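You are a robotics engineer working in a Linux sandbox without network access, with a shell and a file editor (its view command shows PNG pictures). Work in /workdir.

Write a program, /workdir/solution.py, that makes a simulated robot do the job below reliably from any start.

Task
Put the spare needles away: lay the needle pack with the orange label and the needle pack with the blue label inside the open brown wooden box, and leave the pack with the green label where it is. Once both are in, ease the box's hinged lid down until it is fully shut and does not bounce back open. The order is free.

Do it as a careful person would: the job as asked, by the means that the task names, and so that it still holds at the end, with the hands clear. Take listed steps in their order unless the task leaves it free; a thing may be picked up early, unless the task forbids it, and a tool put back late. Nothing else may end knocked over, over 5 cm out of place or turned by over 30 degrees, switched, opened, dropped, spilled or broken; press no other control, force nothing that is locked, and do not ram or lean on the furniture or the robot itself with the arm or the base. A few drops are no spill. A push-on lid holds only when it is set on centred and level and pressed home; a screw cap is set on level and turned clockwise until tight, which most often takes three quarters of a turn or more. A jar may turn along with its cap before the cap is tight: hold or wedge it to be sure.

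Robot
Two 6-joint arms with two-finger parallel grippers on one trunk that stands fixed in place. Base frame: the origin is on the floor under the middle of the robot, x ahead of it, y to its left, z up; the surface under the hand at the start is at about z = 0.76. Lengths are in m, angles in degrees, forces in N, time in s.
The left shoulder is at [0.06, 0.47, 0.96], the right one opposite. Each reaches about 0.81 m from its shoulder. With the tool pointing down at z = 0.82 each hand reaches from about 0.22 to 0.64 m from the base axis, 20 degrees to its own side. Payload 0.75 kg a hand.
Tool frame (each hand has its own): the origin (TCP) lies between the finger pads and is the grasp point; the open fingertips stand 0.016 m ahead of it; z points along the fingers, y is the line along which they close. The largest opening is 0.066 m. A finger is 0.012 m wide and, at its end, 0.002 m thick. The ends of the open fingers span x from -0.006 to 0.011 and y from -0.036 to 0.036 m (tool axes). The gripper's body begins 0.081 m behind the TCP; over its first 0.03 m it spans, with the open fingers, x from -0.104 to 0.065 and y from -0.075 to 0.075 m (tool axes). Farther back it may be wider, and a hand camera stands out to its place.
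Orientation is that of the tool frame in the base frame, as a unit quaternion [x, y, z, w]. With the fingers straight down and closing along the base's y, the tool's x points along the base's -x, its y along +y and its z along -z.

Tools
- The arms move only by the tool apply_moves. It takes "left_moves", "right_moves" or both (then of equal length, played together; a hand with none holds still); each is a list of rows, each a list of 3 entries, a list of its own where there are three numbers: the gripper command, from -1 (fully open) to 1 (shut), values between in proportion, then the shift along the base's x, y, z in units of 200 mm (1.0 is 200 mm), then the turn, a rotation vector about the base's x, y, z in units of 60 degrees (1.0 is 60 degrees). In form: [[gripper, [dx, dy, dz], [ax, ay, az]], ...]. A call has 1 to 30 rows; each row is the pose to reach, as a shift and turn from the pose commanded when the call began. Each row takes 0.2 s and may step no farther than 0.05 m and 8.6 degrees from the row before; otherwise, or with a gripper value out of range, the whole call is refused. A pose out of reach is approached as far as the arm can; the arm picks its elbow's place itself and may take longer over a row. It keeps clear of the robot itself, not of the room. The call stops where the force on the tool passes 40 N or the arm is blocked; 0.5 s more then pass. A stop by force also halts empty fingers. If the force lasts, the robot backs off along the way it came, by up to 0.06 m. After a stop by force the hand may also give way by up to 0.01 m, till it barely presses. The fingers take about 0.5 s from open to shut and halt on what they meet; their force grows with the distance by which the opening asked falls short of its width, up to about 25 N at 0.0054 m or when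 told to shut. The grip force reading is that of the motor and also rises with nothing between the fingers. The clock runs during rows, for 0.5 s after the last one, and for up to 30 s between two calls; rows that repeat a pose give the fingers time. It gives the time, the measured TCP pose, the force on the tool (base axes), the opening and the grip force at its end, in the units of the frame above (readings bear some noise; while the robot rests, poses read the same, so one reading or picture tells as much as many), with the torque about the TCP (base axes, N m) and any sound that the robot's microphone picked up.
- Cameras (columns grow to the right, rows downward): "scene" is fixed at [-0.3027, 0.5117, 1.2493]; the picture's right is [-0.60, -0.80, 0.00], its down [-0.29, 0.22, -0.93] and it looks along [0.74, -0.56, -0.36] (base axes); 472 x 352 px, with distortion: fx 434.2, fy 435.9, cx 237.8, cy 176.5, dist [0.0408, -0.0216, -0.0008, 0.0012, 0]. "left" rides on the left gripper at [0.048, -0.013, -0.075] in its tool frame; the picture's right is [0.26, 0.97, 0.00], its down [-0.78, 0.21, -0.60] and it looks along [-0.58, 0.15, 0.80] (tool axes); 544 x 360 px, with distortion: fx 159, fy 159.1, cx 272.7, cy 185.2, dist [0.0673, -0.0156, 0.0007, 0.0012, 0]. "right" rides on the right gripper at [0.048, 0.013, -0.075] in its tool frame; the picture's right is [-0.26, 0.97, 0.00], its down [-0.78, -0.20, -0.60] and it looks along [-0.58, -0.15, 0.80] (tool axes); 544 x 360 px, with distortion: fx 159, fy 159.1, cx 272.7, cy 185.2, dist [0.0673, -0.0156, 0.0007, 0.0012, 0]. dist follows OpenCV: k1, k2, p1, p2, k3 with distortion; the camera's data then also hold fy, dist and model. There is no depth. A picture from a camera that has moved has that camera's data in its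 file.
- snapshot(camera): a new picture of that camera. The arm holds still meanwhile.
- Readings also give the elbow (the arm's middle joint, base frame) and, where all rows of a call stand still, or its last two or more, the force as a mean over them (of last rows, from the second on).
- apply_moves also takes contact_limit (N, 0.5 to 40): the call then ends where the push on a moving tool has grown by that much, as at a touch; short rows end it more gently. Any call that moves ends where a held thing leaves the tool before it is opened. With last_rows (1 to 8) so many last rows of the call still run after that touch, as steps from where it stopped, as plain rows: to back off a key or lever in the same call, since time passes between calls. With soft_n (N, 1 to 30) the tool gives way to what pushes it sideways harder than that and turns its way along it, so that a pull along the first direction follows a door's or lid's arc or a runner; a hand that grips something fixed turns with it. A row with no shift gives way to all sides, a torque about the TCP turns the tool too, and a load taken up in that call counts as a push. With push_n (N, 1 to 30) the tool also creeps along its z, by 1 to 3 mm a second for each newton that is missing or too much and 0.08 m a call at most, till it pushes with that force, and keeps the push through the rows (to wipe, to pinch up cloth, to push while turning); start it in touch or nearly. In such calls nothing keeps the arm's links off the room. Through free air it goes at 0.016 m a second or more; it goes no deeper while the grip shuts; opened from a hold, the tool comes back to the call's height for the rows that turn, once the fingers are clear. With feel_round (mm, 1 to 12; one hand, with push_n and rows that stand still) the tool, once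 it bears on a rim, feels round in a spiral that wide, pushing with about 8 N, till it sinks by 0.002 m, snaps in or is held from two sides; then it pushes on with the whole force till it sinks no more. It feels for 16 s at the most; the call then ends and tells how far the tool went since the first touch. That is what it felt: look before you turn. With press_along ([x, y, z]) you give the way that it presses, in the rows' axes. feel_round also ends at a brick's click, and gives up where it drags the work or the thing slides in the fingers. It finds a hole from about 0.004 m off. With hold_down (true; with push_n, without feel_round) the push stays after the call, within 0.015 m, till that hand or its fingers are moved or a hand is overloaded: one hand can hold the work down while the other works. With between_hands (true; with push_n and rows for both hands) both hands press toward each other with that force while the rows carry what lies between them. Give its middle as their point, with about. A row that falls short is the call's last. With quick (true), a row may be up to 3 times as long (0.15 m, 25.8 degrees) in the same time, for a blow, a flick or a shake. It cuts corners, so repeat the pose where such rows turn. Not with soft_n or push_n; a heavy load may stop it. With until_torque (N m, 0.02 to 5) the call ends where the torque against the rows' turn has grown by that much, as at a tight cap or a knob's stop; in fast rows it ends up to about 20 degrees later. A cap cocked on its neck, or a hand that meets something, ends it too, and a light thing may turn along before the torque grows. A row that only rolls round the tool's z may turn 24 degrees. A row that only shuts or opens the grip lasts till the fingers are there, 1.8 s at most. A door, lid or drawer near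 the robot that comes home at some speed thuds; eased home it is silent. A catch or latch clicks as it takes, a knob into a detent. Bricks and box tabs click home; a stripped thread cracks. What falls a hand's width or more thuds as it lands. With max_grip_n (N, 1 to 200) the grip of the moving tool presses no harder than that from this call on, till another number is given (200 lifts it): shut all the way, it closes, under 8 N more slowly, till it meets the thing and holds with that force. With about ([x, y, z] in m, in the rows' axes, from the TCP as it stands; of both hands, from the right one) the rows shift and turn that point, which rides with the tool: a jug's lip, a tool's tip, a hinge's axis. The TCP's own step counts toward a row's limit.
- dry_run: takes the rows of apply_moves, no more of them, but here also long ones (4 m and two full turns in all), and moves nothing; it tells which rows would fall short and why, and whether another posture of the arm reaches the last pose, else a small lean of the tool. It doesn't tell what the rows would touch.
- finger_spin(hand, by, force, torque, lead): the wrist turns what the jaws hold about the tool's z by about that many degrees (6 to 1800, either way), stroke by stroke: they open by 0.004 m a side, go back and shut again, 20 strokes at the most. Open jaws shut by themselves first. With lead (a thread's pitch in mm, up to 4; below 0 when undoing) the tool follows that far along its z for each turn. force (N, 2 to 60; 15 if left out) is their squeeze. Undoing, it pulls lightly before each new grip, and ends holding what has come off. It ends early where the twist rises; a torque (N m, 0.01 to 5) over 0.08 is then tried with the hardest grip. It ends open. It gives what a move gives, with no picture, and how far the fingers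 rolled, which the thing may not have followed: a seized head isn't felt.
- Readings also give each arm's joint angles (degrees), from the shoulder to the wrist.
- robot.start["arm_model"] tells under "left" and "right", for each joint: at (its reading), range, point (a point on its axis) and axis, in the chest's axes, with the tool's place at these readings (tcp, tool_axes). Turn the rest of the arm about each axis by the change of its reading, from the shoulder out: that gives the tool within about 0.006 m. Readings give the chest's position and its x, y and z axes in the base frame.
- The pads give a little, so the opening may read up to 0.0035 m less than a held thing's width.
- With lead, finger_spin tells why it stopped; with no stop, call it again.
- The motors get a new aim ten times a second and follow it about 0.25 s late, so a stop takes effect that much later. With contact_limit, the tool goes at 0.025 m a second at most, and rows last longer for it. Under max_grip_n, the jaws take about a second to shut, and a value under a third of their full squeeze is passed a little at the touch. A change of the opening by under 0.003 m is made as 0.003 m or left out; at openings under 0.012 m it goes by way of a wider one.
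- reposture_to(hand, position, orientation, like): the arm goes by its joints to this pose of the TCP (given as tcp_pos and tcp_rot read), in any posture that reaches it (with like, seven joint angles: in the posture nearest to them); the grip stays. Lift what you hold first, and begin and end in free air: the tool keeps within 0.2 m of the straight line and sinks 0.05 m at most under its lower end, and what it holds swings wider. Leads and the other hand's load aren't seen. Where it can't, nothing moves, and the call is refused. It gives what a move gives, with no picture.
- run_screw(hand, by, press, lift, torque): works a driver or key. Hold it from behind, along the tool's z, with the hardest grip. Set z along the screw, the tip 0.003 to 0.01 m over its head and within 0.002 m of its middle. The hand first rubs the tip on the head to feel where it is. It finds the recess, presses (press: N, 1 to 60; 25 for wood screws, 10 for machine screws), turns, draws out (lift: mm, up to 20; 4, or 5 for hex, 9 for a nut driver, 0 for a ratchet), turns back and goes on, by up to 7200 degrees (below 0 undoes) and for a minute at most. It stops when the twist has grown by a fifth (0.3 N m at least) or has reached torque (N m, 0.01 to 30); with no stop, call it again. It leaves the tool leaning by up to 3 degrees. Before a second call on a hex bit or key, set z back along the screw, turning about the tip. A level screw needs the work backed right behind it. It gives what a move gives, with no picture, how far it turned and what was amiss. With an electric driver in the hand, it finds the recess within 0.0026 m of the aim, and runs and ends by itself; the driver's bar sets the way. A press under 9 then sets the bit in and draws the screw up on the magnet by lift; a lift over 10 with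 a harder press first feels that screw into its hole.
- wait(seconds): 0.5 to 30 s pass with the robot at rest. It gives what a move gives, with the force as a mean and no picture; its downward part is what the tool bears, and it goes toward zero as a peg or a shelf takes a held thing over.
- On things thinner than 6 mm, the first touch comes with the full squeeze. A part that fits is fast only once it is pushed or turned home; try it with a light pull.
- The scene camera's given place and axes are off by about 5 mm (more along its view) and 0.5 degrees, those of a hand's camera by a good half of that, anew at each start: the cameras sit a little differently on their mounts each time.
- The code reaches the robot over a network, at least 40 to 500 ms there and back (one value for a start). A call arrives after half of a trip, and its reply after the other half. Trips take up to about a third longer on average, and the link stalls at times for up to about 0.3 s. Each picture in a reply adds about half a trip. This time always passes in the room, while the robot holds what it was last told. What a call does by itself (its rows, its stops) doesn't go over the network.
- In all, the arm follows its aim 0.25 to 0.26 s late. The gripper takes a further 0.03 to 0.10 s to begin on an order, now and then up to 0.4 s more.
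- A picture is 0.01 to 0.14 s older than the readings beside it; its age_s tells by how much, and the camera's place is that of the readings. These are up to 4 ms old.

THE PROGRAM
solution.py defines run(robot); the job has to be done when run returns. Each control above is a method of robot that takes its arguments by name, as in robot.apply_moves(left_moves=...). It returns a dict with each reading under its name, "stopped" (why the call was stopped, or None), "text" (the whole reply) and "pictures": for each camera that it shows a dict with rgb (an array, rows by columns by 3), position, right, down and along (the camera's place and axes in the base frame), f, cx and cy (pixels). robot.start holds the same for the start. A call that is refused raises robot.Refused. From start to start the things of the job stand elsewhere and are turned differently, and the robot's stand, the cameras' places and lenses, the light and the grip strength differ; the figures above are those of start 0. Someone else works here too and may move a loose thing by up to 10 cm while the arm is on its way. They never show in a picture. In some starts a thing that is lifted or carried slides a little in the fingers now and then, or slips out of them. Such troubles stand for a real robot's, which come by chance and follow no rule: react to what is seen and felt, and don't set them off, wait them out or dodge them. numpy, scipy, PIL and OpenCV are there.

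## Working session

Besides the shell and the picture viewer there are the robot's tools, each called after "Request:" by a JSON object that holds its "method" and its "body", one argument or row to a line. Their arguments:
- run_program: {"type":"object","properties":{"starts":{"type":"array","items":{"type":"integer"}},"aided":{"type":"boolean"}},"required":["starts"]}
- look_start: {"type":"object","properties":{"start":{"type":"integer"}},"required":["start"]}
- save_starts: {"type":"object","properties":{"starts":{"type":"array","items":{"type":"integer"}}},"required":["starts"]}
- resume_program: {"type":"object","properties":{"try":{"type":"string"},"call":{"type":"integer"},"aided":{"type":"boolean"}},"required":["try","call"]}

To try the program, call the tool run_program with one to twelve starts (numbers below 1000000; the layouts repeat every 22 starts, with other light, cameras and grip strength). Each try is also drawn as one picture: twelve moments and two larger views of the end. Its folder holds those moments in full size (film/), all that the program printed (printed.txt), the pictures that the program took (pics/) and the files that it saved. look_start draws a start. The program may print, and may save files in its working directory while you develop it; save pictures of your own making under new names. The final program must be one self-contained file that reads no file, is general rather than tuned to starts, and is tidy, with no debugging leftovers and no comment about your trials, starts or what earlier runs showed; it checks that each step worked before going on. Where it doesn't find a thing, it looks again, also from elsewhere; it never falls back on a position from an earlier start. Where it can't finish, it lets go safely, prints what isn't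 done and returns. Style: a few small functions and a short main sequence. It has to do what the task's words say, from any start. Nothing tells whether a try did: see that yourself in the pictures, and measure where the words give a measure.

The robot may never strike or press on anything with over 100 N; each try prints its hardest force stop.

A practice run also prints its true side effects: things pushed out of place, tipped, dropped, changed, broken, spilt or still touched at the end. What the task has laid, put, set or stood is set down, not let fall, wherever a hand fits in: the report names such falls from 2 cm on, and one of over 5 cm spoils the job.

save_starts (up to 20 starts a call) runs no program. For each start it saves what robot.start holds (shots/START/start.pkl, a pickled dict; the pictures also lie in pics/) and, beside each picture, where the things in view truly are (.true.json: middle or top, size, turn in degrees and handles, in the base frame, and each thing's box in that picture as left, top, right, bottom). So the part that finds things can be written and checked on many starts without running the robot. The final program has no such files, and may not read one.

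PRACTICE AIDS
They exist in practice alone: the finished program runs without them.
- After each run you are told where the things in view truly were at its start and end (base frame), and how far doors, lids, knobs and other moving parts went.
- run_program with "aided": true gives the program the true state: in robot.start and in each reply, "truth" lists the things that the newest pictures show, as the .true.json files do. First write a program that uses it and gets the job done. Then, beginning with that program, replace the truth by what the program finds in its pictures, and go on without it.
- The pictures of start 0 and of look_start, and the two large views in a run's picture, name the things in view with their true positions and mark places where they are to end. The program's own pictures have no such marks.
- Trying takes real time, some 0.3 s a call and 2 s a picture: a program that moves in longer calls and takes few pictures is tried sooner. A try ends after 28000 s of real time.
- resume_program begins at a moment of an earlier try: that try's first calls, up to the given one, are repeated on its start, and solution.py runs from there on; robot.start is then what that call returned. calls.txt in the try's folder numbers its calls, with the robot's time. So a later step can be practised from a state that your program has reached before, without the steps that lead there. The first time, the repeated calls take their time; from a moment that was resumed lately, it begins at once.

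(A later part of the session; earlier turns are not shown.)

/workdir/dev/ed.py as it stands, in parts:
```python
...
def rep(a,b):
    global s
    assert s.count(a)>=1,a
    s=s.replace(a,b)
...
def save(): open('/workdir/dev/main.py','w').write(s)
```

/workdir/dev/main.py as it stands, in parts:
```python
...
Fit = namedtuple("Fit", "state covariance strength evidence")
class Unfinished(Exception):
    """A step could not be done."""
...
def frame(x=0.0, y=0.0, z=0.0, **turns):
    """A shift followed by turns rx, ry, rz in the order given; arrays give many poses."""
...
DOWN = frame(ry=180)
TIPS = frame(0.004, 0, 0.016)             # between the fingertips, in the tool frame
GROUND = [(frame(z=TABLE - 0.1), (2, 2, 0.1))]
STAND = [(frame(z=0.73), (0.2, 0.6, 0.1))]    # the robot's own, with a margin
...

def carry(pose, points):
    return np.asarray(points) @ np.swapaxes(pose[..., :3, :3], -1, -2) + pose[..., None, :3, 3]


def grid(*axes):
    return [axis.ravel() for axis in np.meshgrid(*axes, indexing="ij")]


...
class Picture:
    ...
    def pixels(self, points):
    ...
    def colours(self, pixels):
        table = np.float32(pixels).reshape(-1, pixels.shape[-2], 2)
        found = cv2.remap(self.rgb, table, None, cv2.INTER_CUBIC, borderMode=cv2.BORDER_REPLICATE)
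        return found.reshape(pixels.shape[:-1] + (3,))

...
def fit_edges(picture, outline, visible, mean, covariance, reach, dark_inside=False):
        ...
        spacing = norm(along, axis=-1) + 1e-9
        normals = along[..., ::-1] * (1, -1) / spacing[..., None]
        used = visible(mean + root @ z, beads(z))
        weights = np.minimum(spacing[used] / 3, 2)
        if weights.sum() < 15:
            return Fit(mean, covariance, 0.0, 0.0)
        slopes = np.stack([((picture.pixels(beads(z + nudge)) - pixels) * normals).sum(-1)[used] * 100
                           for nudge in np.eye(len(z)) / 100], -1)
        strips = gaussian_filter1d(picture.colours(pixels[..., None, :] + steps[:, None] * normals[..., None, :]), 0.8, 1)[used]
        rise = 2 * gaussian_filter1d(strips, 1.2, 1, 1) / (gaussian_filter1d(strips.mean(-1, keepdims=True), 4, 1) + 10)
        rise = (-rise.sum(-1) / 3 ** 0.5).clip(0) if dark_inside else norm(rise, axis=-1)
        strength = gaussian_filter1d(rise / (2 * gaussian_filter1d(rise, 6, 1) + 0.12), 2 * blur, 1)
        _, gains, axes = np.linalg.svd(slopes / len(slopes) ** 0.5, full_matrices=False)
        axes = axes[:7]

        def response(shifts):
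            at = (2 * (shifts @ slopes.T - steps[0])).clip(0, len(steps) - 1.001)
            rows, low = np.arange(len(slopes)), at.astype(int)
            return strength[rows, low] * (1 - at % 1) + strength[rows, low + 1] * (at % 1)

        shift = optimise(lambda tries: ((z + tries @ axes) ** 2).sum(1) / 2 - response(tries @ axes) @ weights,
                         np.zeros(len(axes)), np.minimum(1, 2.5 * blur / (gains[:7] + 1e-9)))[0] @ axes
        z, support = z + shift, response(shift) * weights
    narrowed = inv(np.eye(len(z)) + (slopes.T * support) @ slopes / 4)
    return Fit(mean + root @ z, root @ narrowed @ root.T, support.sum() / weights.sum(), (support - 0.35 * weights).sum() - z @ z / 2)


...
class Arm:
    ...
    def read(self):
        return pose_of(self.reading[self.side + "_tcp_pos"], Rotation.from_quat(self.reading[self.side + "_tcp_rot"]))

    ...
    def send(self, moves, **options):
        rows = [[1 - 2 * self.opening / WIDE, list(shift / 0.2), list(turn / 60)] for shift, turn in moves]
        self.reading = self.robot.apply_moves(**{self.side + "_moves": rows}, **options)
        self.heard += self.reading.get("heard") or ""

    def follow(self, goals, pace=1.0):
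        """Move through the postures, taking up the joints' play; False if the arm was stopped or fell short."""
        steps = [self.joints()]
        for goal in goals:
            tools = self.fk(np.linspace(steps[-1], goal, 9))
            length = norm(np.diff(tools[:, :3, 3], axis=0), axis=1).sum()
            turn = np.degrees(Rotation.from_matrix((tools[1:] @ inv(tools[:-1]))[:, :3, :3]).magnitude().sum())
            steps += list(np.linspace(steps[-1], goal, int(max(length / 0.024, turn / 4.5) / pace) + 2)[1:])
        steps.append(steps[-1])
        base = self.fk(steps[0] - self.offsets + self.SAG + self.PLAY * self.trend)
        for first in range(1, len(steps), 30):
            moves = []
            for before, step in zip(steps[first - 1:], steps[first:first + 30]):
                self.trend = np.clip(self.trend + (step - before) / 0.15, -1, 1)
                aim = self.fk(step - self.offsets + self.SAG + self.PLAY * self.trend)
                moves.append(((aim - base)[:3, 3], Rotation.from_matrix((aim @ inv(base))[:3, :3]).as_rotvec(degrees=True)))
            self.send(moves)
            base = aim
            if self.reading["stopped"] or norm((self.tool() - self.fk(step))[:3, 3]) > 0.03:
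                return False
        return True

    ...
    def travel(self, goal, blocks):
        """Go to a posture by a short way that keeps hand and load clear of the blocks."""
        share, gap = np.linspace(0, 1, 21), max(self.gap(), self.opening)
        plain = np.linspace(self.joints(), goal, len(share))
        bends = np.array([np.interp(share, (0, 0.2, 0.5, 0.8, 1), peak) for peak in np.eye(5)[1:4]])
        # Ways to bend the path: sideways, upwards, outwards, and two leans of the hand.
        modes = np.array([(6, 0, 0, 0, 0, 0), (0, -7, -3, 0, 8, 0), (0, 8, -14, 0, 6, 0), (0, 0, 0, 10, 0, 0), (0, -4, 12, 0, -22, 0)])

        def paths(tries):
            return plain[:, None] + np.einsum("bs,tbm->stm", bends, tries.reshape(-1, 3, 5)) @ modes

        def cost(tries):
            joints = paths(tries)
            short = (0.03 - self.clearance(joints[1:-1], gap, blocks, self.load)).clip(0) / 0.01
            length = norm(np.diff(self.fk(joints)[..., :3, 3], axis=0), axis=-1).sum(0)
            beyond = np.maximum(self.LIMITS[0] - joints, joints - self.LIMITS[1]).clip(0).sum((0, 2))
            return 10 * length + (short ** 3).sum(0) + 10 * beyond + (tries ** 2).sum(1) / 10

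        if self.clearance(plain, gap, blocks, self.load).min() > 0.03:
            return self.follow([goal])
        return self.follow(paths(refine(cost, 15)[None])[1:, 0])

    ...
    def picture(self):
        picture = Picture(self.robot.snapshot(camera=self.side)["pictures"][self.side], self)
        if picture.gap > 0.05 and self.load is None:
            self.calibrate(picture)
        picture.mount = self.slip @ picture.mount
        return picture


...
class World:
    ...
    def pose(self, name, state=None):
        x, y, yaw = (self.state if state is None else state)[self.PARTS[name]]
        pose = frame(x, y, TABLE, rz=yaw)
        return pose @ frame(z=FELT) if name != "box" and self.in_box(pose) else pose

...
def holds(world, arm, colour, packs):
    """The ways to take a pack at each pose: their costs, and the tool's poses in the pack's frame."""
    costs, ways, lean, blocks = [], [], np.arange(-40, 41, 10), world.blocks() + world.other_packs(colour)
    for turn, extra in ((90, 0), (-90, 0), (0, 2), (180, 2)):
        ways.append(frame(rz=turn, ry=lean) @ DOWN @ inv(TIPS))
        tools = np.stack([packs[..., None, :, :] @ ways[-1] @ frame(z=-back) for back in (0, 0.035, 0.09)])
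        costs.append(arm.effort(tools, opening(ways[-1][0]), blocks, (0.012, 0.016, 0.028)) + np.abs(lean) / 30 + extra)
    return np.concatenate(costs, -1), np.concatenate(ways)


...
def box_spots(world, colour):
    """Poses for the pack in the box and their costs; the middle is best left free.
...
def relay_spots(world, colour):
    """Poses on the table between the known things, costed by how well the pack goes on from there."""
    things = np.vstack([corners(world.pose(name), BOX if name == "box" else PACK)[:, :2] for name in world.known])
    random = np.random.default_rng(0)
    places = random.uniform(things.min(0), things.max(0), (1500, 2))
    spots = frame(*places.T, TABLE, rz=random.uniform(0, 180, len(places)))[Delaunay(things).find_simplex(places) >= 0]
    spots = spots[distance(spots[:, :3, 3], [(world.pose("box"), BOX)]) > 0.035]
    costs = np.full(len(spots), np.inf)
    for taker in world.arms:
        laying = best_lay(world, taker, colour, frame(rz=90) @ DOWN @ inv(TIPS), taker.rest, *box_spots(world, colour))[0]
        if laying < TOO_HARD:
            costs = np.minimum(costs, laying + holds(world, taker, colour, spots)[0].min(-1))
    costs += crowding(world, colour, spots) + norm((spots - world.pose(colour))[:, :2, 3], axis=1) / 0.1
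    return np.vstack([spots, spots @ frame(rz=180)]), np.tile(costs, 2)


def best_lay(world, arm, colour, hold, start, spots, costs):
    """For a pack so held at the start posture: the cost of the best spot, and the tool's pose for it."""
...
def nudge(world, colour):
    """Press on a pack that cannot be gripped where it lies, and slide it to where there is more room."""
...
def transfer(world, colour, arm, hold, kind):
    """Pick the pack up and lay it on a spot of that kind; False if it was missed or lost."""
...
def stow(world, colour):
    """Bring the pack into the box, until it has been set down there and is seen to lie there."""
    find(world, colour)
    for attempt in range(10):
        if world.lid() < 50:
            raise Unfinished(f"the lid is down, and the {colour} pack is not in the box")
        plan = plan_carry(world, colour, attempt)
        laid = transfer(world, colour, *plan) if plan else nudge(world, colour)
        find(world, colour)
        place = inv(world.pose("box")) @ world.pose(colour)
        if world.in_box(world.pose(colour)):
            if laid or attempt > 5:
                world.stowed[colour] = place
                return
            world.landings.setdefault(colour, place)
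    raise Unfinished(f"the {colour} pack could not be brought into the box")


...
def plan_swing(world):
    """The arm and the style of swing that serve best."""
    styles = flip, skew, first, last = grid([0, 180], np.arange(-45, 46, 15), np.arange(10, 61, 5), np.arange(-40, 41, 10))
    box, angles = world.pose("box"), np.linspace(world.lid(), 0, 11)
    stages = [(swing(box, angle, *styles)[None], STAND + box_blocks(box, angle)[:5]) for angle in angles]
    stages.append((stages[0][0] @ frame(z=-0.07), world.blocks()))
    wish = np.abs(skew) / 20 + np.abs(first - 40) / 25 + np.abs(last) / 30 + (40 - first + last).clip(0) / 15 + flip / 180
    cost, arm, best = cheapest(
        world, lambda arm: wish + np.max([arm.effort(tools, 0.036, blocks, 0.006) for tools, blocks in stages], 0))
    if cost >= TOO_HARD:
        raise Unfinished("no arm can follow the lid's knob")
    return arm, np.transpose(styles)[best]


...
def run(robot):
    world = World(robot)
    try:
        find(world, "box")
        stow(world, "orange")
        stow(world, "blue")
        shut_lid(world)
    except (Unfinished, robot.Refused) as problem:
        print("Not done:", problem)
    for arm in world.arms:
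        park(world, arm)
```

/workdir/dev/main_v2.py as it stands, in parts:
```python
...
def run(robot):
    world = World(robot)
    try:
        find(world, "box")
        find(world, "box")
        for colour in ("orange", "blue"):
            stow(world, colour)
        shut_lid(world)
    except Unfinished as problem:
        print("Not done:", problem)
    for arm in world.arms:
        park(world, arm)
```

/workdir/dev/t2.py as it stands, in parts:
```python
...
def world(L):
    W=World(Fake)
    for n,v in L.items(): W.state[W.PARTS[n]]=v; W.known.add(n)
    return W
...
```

```bash
cd /workdir; awk 'length>120 {print NR": "length}' dev/main.py | tr '\n' ' '; echo; python3 -m pyflakes dev/main.py 2>&1 | head; cat dev/tail.py; cat dev/brief.py; cat dev/ed.py; ls runs | tail -12
```

```text
308: 128 324: 134 421: 124 438: 135 766: 122 924: 123 928: 122 
python3.13: No module named pyflakes


# ================================================================ development tail
import pickle as _pk, time as _tm, traceback as _tb
_LOG, _TXT, _TRUTH = [], [], {}
def _say(*a):
    _TXT.append(" ".join(str(np.round(x, 4).tolist()) if isinstance(x, (np.ndarray, float, np.floating)) else str(x) for x in a))
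class _Spy:
    def __init__(s, robot): s.Refused = robot.Refused; s.robot, s.start, s.t, s.truth = robot, robot.start, 0, robot.start.get("truth", [])
    def snapshot(s, **k):
        r = s.robot.snapshot(**k); s.shot = r["pictures"][k["camera"]]; s.truth = r.get("truth", []); return r
    def __getattr__(s, name):
        def call(**k):
            r = getattr(s.robot, name)(**k); side = "left" if "left_moves" in k else "right"; s.t = r.get("time_s", s.t)
            extra = {n: v for n, v in r.items() if not n.startswith(("left", "right", "chest", "stop")) and n not in ("text", "pictures", "truth", "time_s") and v}
            _say(f"    t={s.t:.1f} {name} {side[0]} n={len(k.get(side + '_moves', []))}", "pos", r[side + "_tcp_pos"], "F", r[side + "_wrist_force"], "gap", r[side + "_finger_gap"], r[side + "_gripper_force"], extra or "")
            notes = [l for l in r["text"].splitlines() if not l.startswith(("left", "right", "chest", "time_s", "stops so far"))]
            if notes: _say("      TEXT", " | ".join(notes)[:400])
            return r
        return call
_look = World.look
def _spy_look(self, arm, names, centre, *a, **k):
    before = pickle_state(self); t0 = _tm.process_time(); fits = []; fit = World.fit
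    def spy_fit(w, arm, picture, name, *b):
        r = fit(w, arm, picture, name, *b); fits.append(f"{name}:{r[2]:.2f}"); return r
    World.fit = spy_fit
    try: seen = _look(self, arm, names, centre, *a, **k)
    finally: World.fit = fit
    _LOG.append(dict(side=arm.side, pic=arm.robot.shot, reading={n: v for n, v in arm.reading.items() if n not in ("pictures", "truth", "text", "arm_model")}, before=before, after=pickle_state(self), names=list(names), centre=np.array(centre), seen=seen, truth=arm.robot.truth, load=arm.load, slip=arm.slip, t=arm.robot.t))
    _say(f"  LOOK#{len(_LOG) - 1} {arm.side} {' '.join(fits)} seen={sorted(seen)}", *[f"{n}={np.round(self.state[self.PARTS[n]], 3).tolist()}" for n in sorted(seen)], f"lid={self.lid():.1f} off={np.round(arm.offsets, 1).tolist()} cpu={_tm.process_time() - t0:.1f}")
    return seen
def pickle_state(w): return dict(state=w.state.copy(), covariance=w.covariance.copy(), known=set(w.known), stowed=dict(w.stowed))
World.look = _spy_look
def _trace(name, show=lambda r: ""):
    f = globals()[name]
    def g(*a, **k):
        _say(">", name, *[getattr(x, "side", x) for x in a if isinstance(x, (str, Arm))]); r = f(*a, **k)
        if show(r): _say("<", name, show(r))
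        return r
    globals()[name] = g
for _n in ("find", "stow", "shut_lid", "let_go"): _trace(_n)
_trace("lay", lambda r: str(r))
_trace("pick", lambda r: str(r))
_trace("nudge", lambda r: "done")
_trace("take_knob", lambda r: str(r))
_trace("ease_down", lambda r: str(r))
_trace("plan_carry", lambda r: r and f"{r[0].side} z={np.round(r[1][:3, 2], 2).tolist()} w={width(r[1]):.3f} {r[2].__name__}")
_trace("plan_swing", lambda r: f"{r[0].side} {r[1].tolist()}")
_lay = best_lay
def best_lay(*a):
    r = _lay(*a)
    if a[1].load is not None: _say("      lay cost", float(r[0]), "in box", (inv(a[0].pose("box")) @ r[1] @ TIPS)[:2, 3], "z", r[1][:3, 2].round(2))
    return r
_run = run
def run(robot):
    try: _run(_Spy(robot))
    except Exception: print(_tb.format_exc()[-900:]); _say(_tb.format_exc())
    open("log.txt", "w").write("\n".join(_TXT) + "\n"); _pk.dump(dict(log=_LOG, model=robot.start["arm_model"]), open("log.pkl", "wb"))
# one line per run: the main events
import sys, glob, re
for pat in sys.argv[1:]:
  for f in sorted(glob.glob(f'runs/{pat}*/log.txt'),key=lambda f:int(re.search(r'start(\d+)',f)[1])):
    out=[]
    for l in open(f):
        l=l.rstrip()
        if l.startswith('> stow'): out.append('\n   '+l[7:].upper())
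        elif l.startswith('> shut'): out.append('\n   LID')
        elif l.startswith('> find'): out.append('f')
        elif l.startswith('  LOOK'):
            m=re.match(r'  LOOK#(\d+) (\w).*seen=\[(.*?)\]',l); out.append(f"{m[1]}{m[2]}:"+''.join({'box':'X','blue':'b','orange':'o','green':'g'}[n] for n in re.findall(r'\w+',m[3])))
        elif l.startswith('< plan_carry'): out.append('['+l.split()[2][0]+(' cross' if 'w=0.05' in l else '')+(' RELAY' if 'relay' in l else '')+']')
        elif l.startswith('< plan_swing'): out.append(l[13:].replace(', ',','))
        elif l.startswith('< lay'): out.append('laid' if 'True' in l else 'LOST')
        elif l.startswith('< pick'): out.append('got' if 'True' in l else 'MISS')
        elif l.startswith('< nudge'): out.append('NUDGE')
        elif l.startswith('< take_knob'): out.append('knob' if 'True' in l else 'NOKNOB')
        elif l.startswith('< ease'): out.append('down' if 'True' in l else 'GOTAWAY')
        elif 'TEXT' in l and 'click' in l: out.append('click')
        elif 'TEXT' in l and 'left the tool' in l: out.append('<left>')
        elif 'TEXT' in l and 'passed its limit' in l: out.append('<FORCE'+re.search(r'at (\d+) N',l)[1]+'>')
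        elif 'TEXT' in l: out.append('<'+l.split('TEXT ')[1].split('; the comm')[0][:110]+'>')
        elif l.startswith('Traceback'): out.append('CRASH')
        elif l.startswith('!'): out.append(l)
    print(f.split('/')[1],' '.join(out),open(f.replace('log.txt','printed.txt')).read().strip()[-300:])
s=open('/workdir/dev/main.py').read()
def rep(a,b):
    global s
    assert s.count(a)>=1,a
    s=s.replace(a,b)
def between(a,b,new):
    global s
    i=s.index(a); j=s.index(b,i) if b else len(s); s=s[:i]+new+s[j:]
def save(): open('/workdir/dev/main.py','w').write(s)
R013_start17
R013_start20
R013_start4
R013_start6
R013_start7
R013_start8
R014_start20
R014_start22
R014_start26
R014_start28
R014_start36
R014_start38
```

```bash
cd /workdir; sed -E 's/(box:[0-9.]+ box:[0-9.]+)( box:[0-9.]+)+/\1../' runs/020_start21/log.txt | cut -c1-220 | head -40
```

```text
> find box
    t=2.2 apply_moves r n=7 pos [0.329, -0.4223, 1.0377] F [11.7, 3.2, 4.6] gap 0.0661 0.1 
    t=3.8 apply_moves l n=5 pos [0.2949, 0.1519, 0.9989] F [11.2, -12.5, 3.1] gap 0.0661 0.0 
  LOOK#0 left box:0.66 box:0.51 seen=['box'] box=[0.406, -0.071, -125.774] lid=100.0 off=[-0.1, 0.2, 0.2, 1.8, -1.9, 0.4] cpu=2.7
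    t=10.0 apply_moves l n=14 pos [0.3204, 0.4159, 1.0557] F [11.6, -3.4, 3.3] gap 0.0661 0.0 
    t=14.1 apply_moves r n=17 pos [0.3733, -0.07, 1.0122] F [-14.0, -18.6, -7.5] gap 0.0661 0.1 
  LOOK#1 right green:0.69 box:0.59 box:0.49.. seen=['box', 'green'] box=[0.391, -0.079, -127.754] green=[0.312, -0.4, 268.327] lid=100.2 off=[-0.5, -0.0, -0.3, 0.2, -0.0, 0.4] cpu=3.5
> stow orange
> find orange
    t=21.9 apply_moves r n=17 pos [0.3281, -0.4237, 1.0505] F [11.0, 2.6, 5.6] gap 0.0661 0.0 
    t=25.1 apply_moves l n=13 pos [0.2952, 0.1525, 1.0128] F [-7.1, 11.9, -4.5] gap 0.0661 0.1 
  LOOK#2 left box:0.65 box:0.52.. seen=['box'] box=[0.391, -0.078, -127.755] lid=100.2 off=[-0.7, 0.2, 0.3, 1.4, -1.9, 2.1] cpu=3.5
    t=32.2 apply_moves l n=14 pos [0.3222, 0.4239, 1.0503] F [11.0, -3.5, 3.9] gap 0.0661 0.1 
    t=35.6 apply_moves r n=14 pos [0.2939, -0.1493, 1.0073] F [-6.3, -10.7, -2.4] gap 0.0661 0.0 
  LOOK#3 right orange:0.91 blue:0.71 green:0.64 green:0.64 box:0.54 box:0.61.. seen=['blue', 'box', 'green', 'orange'] blue=[0.368, 0.093, 30.309] box=[0.387, -0.081, -128.64] green=[0.305, -0.408, 268.227] orange=[0.22,
    t=42.3 apply_moves r n=7 pos [0.1826, -0.2301, 1.0041] F [5.7, 9.4, 3.9] gap 0.0661 0.0 
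  LOOK#4 right orange:0.86 orange:0.87 orange:0.87 box:0.63 box:0.63 seen=['box', 'orange'] box=[0.389, -0.08, -128.126] orange=[0.223, -0.226, 79.786] lid=100.3 off=[0.0, -0.3, -1.9, 0.6, 1.0, -0.2] cpu=2.8
> plan_carry orange
< plan_carry right z=[-0.0, 0.34, -0.94] w=0.036 box_spots
> pick right orange
    t=48.7 apply_moves r n=3 pos [0.1825, -0.2305, 1.0043] F [2.7, 4.5, -1.4] gap 0.0539 0.0 
    t=54.5 apply_moves r n=21 pos [0.2594, -0.2378, 0.8492] F [-7.0, -4.9, 3.4] gap 0.0539 0.1 
  LOOK#5 right orange:0.66 orange:0.92 box:0.26 box:0.25 seen=['orange'] orange=[0.244, -0.228, 77.215] lid=100.1 off=[0.1, 1.0, -1.6, -0.0, -0.1, -0.0] cpu=0.8
< pick False
> let_go right
    t=57.3 apply_moves r n=6 pos [0.2597, -0.2397, 0.9056] F [0.9, -0.7, -8.4] gap 0.0539 0.0 
> find orange
    t=58.6 apply_moves r n=3 pos [0.2601, -0.2396, 0.9062] F [-1.1, 0.3, -7.6] gap 0.0661 0.1 
    t=60.6 apply_moves r n=7 pos [0.2012, -0.2354, 1.0073] F [6.9, 9.4, 1.1] gap 0.0661 0.0 
  LOOK#6 right orange:0.88 orange:0.89 orange:0.88 box:0.61 box:0.61 seen=['box', 'orange'] box=[0.392, -0.077, -128.273] orange=[0.225, -0.224, 79.726] lid=99.9 off=[0.2, 0.9, -1.9, 0.1, 0.6, -0.4] cpu=2.6
> plan_carry orange
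< plan_carry right z=[-0.0, 0.34, -0.94] w=0.036 box_spots
> pick right orange
    t=67.0 apply_moves r n=3 pos [0.2004, -0.2369, 1.0074] F [5.5, 9.1, 4.2] gap 0.0539 0.1 
    t=72.9 apply_moves r n=21 pos [0.2608, -0.2337, 0.8566] F [-7.3, -4.6, 2.8] gap 0.0539 0.1 
  LOOK#7 right orange:0.95 orange:0.95 orange:0.95 box:0.24 box:0.24 seen=['orange'] orange=[0.243, -0.227, 77.488] lid=99.9 off=[0.3, 1.4, -1.8, -0.1, 0.2, -0.2] cpu=0.9
    t=75.8 apply_moves r n=6 pos [0.2563, -0.2407, 0.8066] F [-0.1, 0.7, 5.2] gap 0.0539 0.0 
  LOOK#8 right orange:0.95 orange:0.95 orange:0.96 box:0.54 box:0.56 seen=['box', 'orange'] box=[0.393, -0.077, -127.941] orange=[0.239, -0.231, 78.65] lid=99.8 off=[0.9, 1.3, -1.7, -0.0, 1.0, -0.6] cpu=0.9
    t=78.1 apply_moves r n=3 pos [0.2528, -0.2397, 0.7885] F [3.2, 0.3, 6.1] gap 0.0539 0.1 
    t=79.5 apply_moves r n=4 pos [0.2503, -0.2391, 0.778] F [4.3, -4.4, 26.1] gap 0.0525 0.0 
```

```bash
cd /workdir; cp dev/main.py dev/main_v8.py; cat > /tmp/e1.py <<'EOF'
import sys; sys.path.insert(0,'dev')
from ed import *
rep('''        strips = gaussian_filter1d(picture.colours(pixels[..., None, :] + steps[:, None] * normals[..., None, :]), 0.8, 1)[used]
''','''        strips = picture.colours(pixels[..., None, :] + steps[:, None] * normals[..., None, :])
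        strips = gaussian_filter1d(strips, 0.8, 1)[used]
''')
rep('''    return Fit(mean + root @ z, root @ narrowed @ root.T, support.sum() / weights.sum(), (support - 0.35 * weights).sum() - z @ z / 2)
''','''    evidence = (support - 0.35 * weights).sum() - z @ z / 2
    return Fit(mean + root @ z, root @ narrowed @ root.T, support.sum() / weights.sum(), evidence)
''')
rep('''        self.reading = self.robot.apply_moves(**{self.side + "_moves": rows}, **options)
        self.heard += self.reading.get("heard") or ""
''','''        try:
            self.reading = self.robot.apply_moves(**{self.side + "_moves": rows}, **options)
            self.heard += self.reading.get("heard") or ""
        except self.robot.Refused:
            self.reading = {**self.reading, "stopped": "refused"}
''')
rep('''            length = norm(np.diff(tools[:, :3, 3], axis=0), axis=1).sum()
            turn = np.degrees(Rotation.from_matrix((tools[1:] @ inv(tools[:-1]))[:, :3, :3]).magnitude().sum())
            steps += list(np.linspace(steps[-1], goal, int(max(length / 0.024, turn / 4.5) / pace) + 2)[1:])
''','''            length = 8 * norm(np.diff(tools[:, :3, 3], axis=0), axis=1).max()
            turn = 8 * norm(turn_of(tools[1:] @ inv(tools[:-1])), axis=1).max()
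            steps += list(np.linspace(steps[-1], goal, int(max(length / 0.024, turn / 4.5) / pace) + 2)[1:])
''')
rep('''                moves.append(((aim - base)[:3, 3], Rotation.from_matrix((aim @ inv(base))[:3, :3]).as_rotvec(degrees=True)))
''','''                moves.append(((aim - base)[:3, 3], turn_of(aim @ inv(base))))
''')
rep('''def carry(pose, points):''','''def turn_of(pose):
    return Rotation.from_matrix(pose[..., :3, :3]).as_rotvec(degrees=True)


def carry(pose, points):''')
rep('''        modes = np.array([(6, 0, 0, 0, 0, 0), (0, -7, -3, 0, 8, 0), (0, 8, -14, 0, 6, 0), (0, 0, 0, 10, 0, 0), (0, -4, 12, 0, -22, 0)])
''','''        modes = np.array([(6, 0, 0, 0, 0, 0), (0, -7, -3, 0, 8, 0), (0, 8, -14, 0, 6, 0),
                          (0, 0, 0, 10, 0, 0), (0, -4, 12, 0, -22, 0)])
''')
rep('''        laying = best_lay(world, taker, colour, frame(rz=90) @ DOWN @ inv(TIPS), taker.rest, *box_spots(world, colour))[0]
''','''        laying = best_lay(world, taker, colour, frame(rz=90) @ GRASP, taker.rest, *box_spots(world, colour))[0]
''')
rep('''@ DOWN @ inv(TIPS)''','''@ GRASP''')
rep('''GROUND = ''','''GRASP = DOWN @ inv(TIPS)                  # the tool, pointing down with its fingertips at the origin
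GROUND = ''')
rep('''    styles = flip, skew, first, last = grid([0, 180], np.arange(-45, 46, 15), np.arange(10, 61, 5), np.arange(-40, 41, 10))
''','''    styles = grid([0, 180], np.arange(-45, 46, 15), np.arange(10, 61, 5), np.arange(-40, 41, 10))
    flip, skew, first, last = styles
''')
rep('''    wish = np.abs(skew) / 20 + np.abs(first - 40) / 25 + np.abs(last) / 30 + (40 - first + last).clip(0) / 15 + flip / 180
''','''    wish = (flip / 180 + np.abs(skew) / 20 + np.abs(first - 40) / 25 + np.abs(last) / 30
            + (40 - first + last).clip(0) / 15)
''')
rep('''        laid = transfer(world, colour, *plan) if plan else nudge(world, colour)
''','''        laid = plan is not None and transfer(world, colour, *plan)
        if plan is None:
            nudge(world, colour)
''')
rep('''    except (Unfinished, robot.Refused) as problem:
        print("Not done:", problem)
''','''    except Unfinished as problem:
        undone = [f"the {colour} pack" for colour in ("orange", "blue") if colour not in world.stowed]
        print(f"Stopped, as {problem}. Not done: {', '.join(undone + ['the lid'])}.")
''')
rep('''raise Unfinished(f"the lid is down, and the {colour} pack is not in the box")''','''raise Unfinished("the lid is down too early")''')
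save()
EOF
python3 /tmp/e1.py; awk 'length>120 {print NR": "length}' dev/main.py; grep -n "TIPS" dev/main.py; cat dev/mk.sh; python3 - <<'EOF'
import ast,re
s=open('/workdir/dev/main.py').read()
t=ast.parse(s)
names=set()
for n in ast.walk(t):
    if isinstance(n,(ast.FunctionDef,ast.ClassDef)): names.add(n.name)
    if isinstance(n,ast.Name): names.add(n.id)
    if isinstance(n,ast.Attribute) and isinstance(n.value,ast.Name) and n.value.id=='self': names.add(n.attr)
    if isinstance(n,ast.alias): names.add(n.asname or n.name)
print([n for n in names if len(re.findall(r'\b'+n+r'\b',s))<2])
EOF
```

```text
57:TIPS = frame(0.004, 0, 0.016)             # between the fingertips, in the tool frame
58:GRASP = DOWN @ inv(TIPS)                  # the tool, pointing down with its fingertips at the origin
cd /workdir; cat dev/main.py dev/tail.py > solution.py; python3 -m py_compile solution.py && echo built
['print', 'run', 'any', 'Exception']
```

```bash
cd /workdir; bash dev/mk.sh
```

```text
built
```

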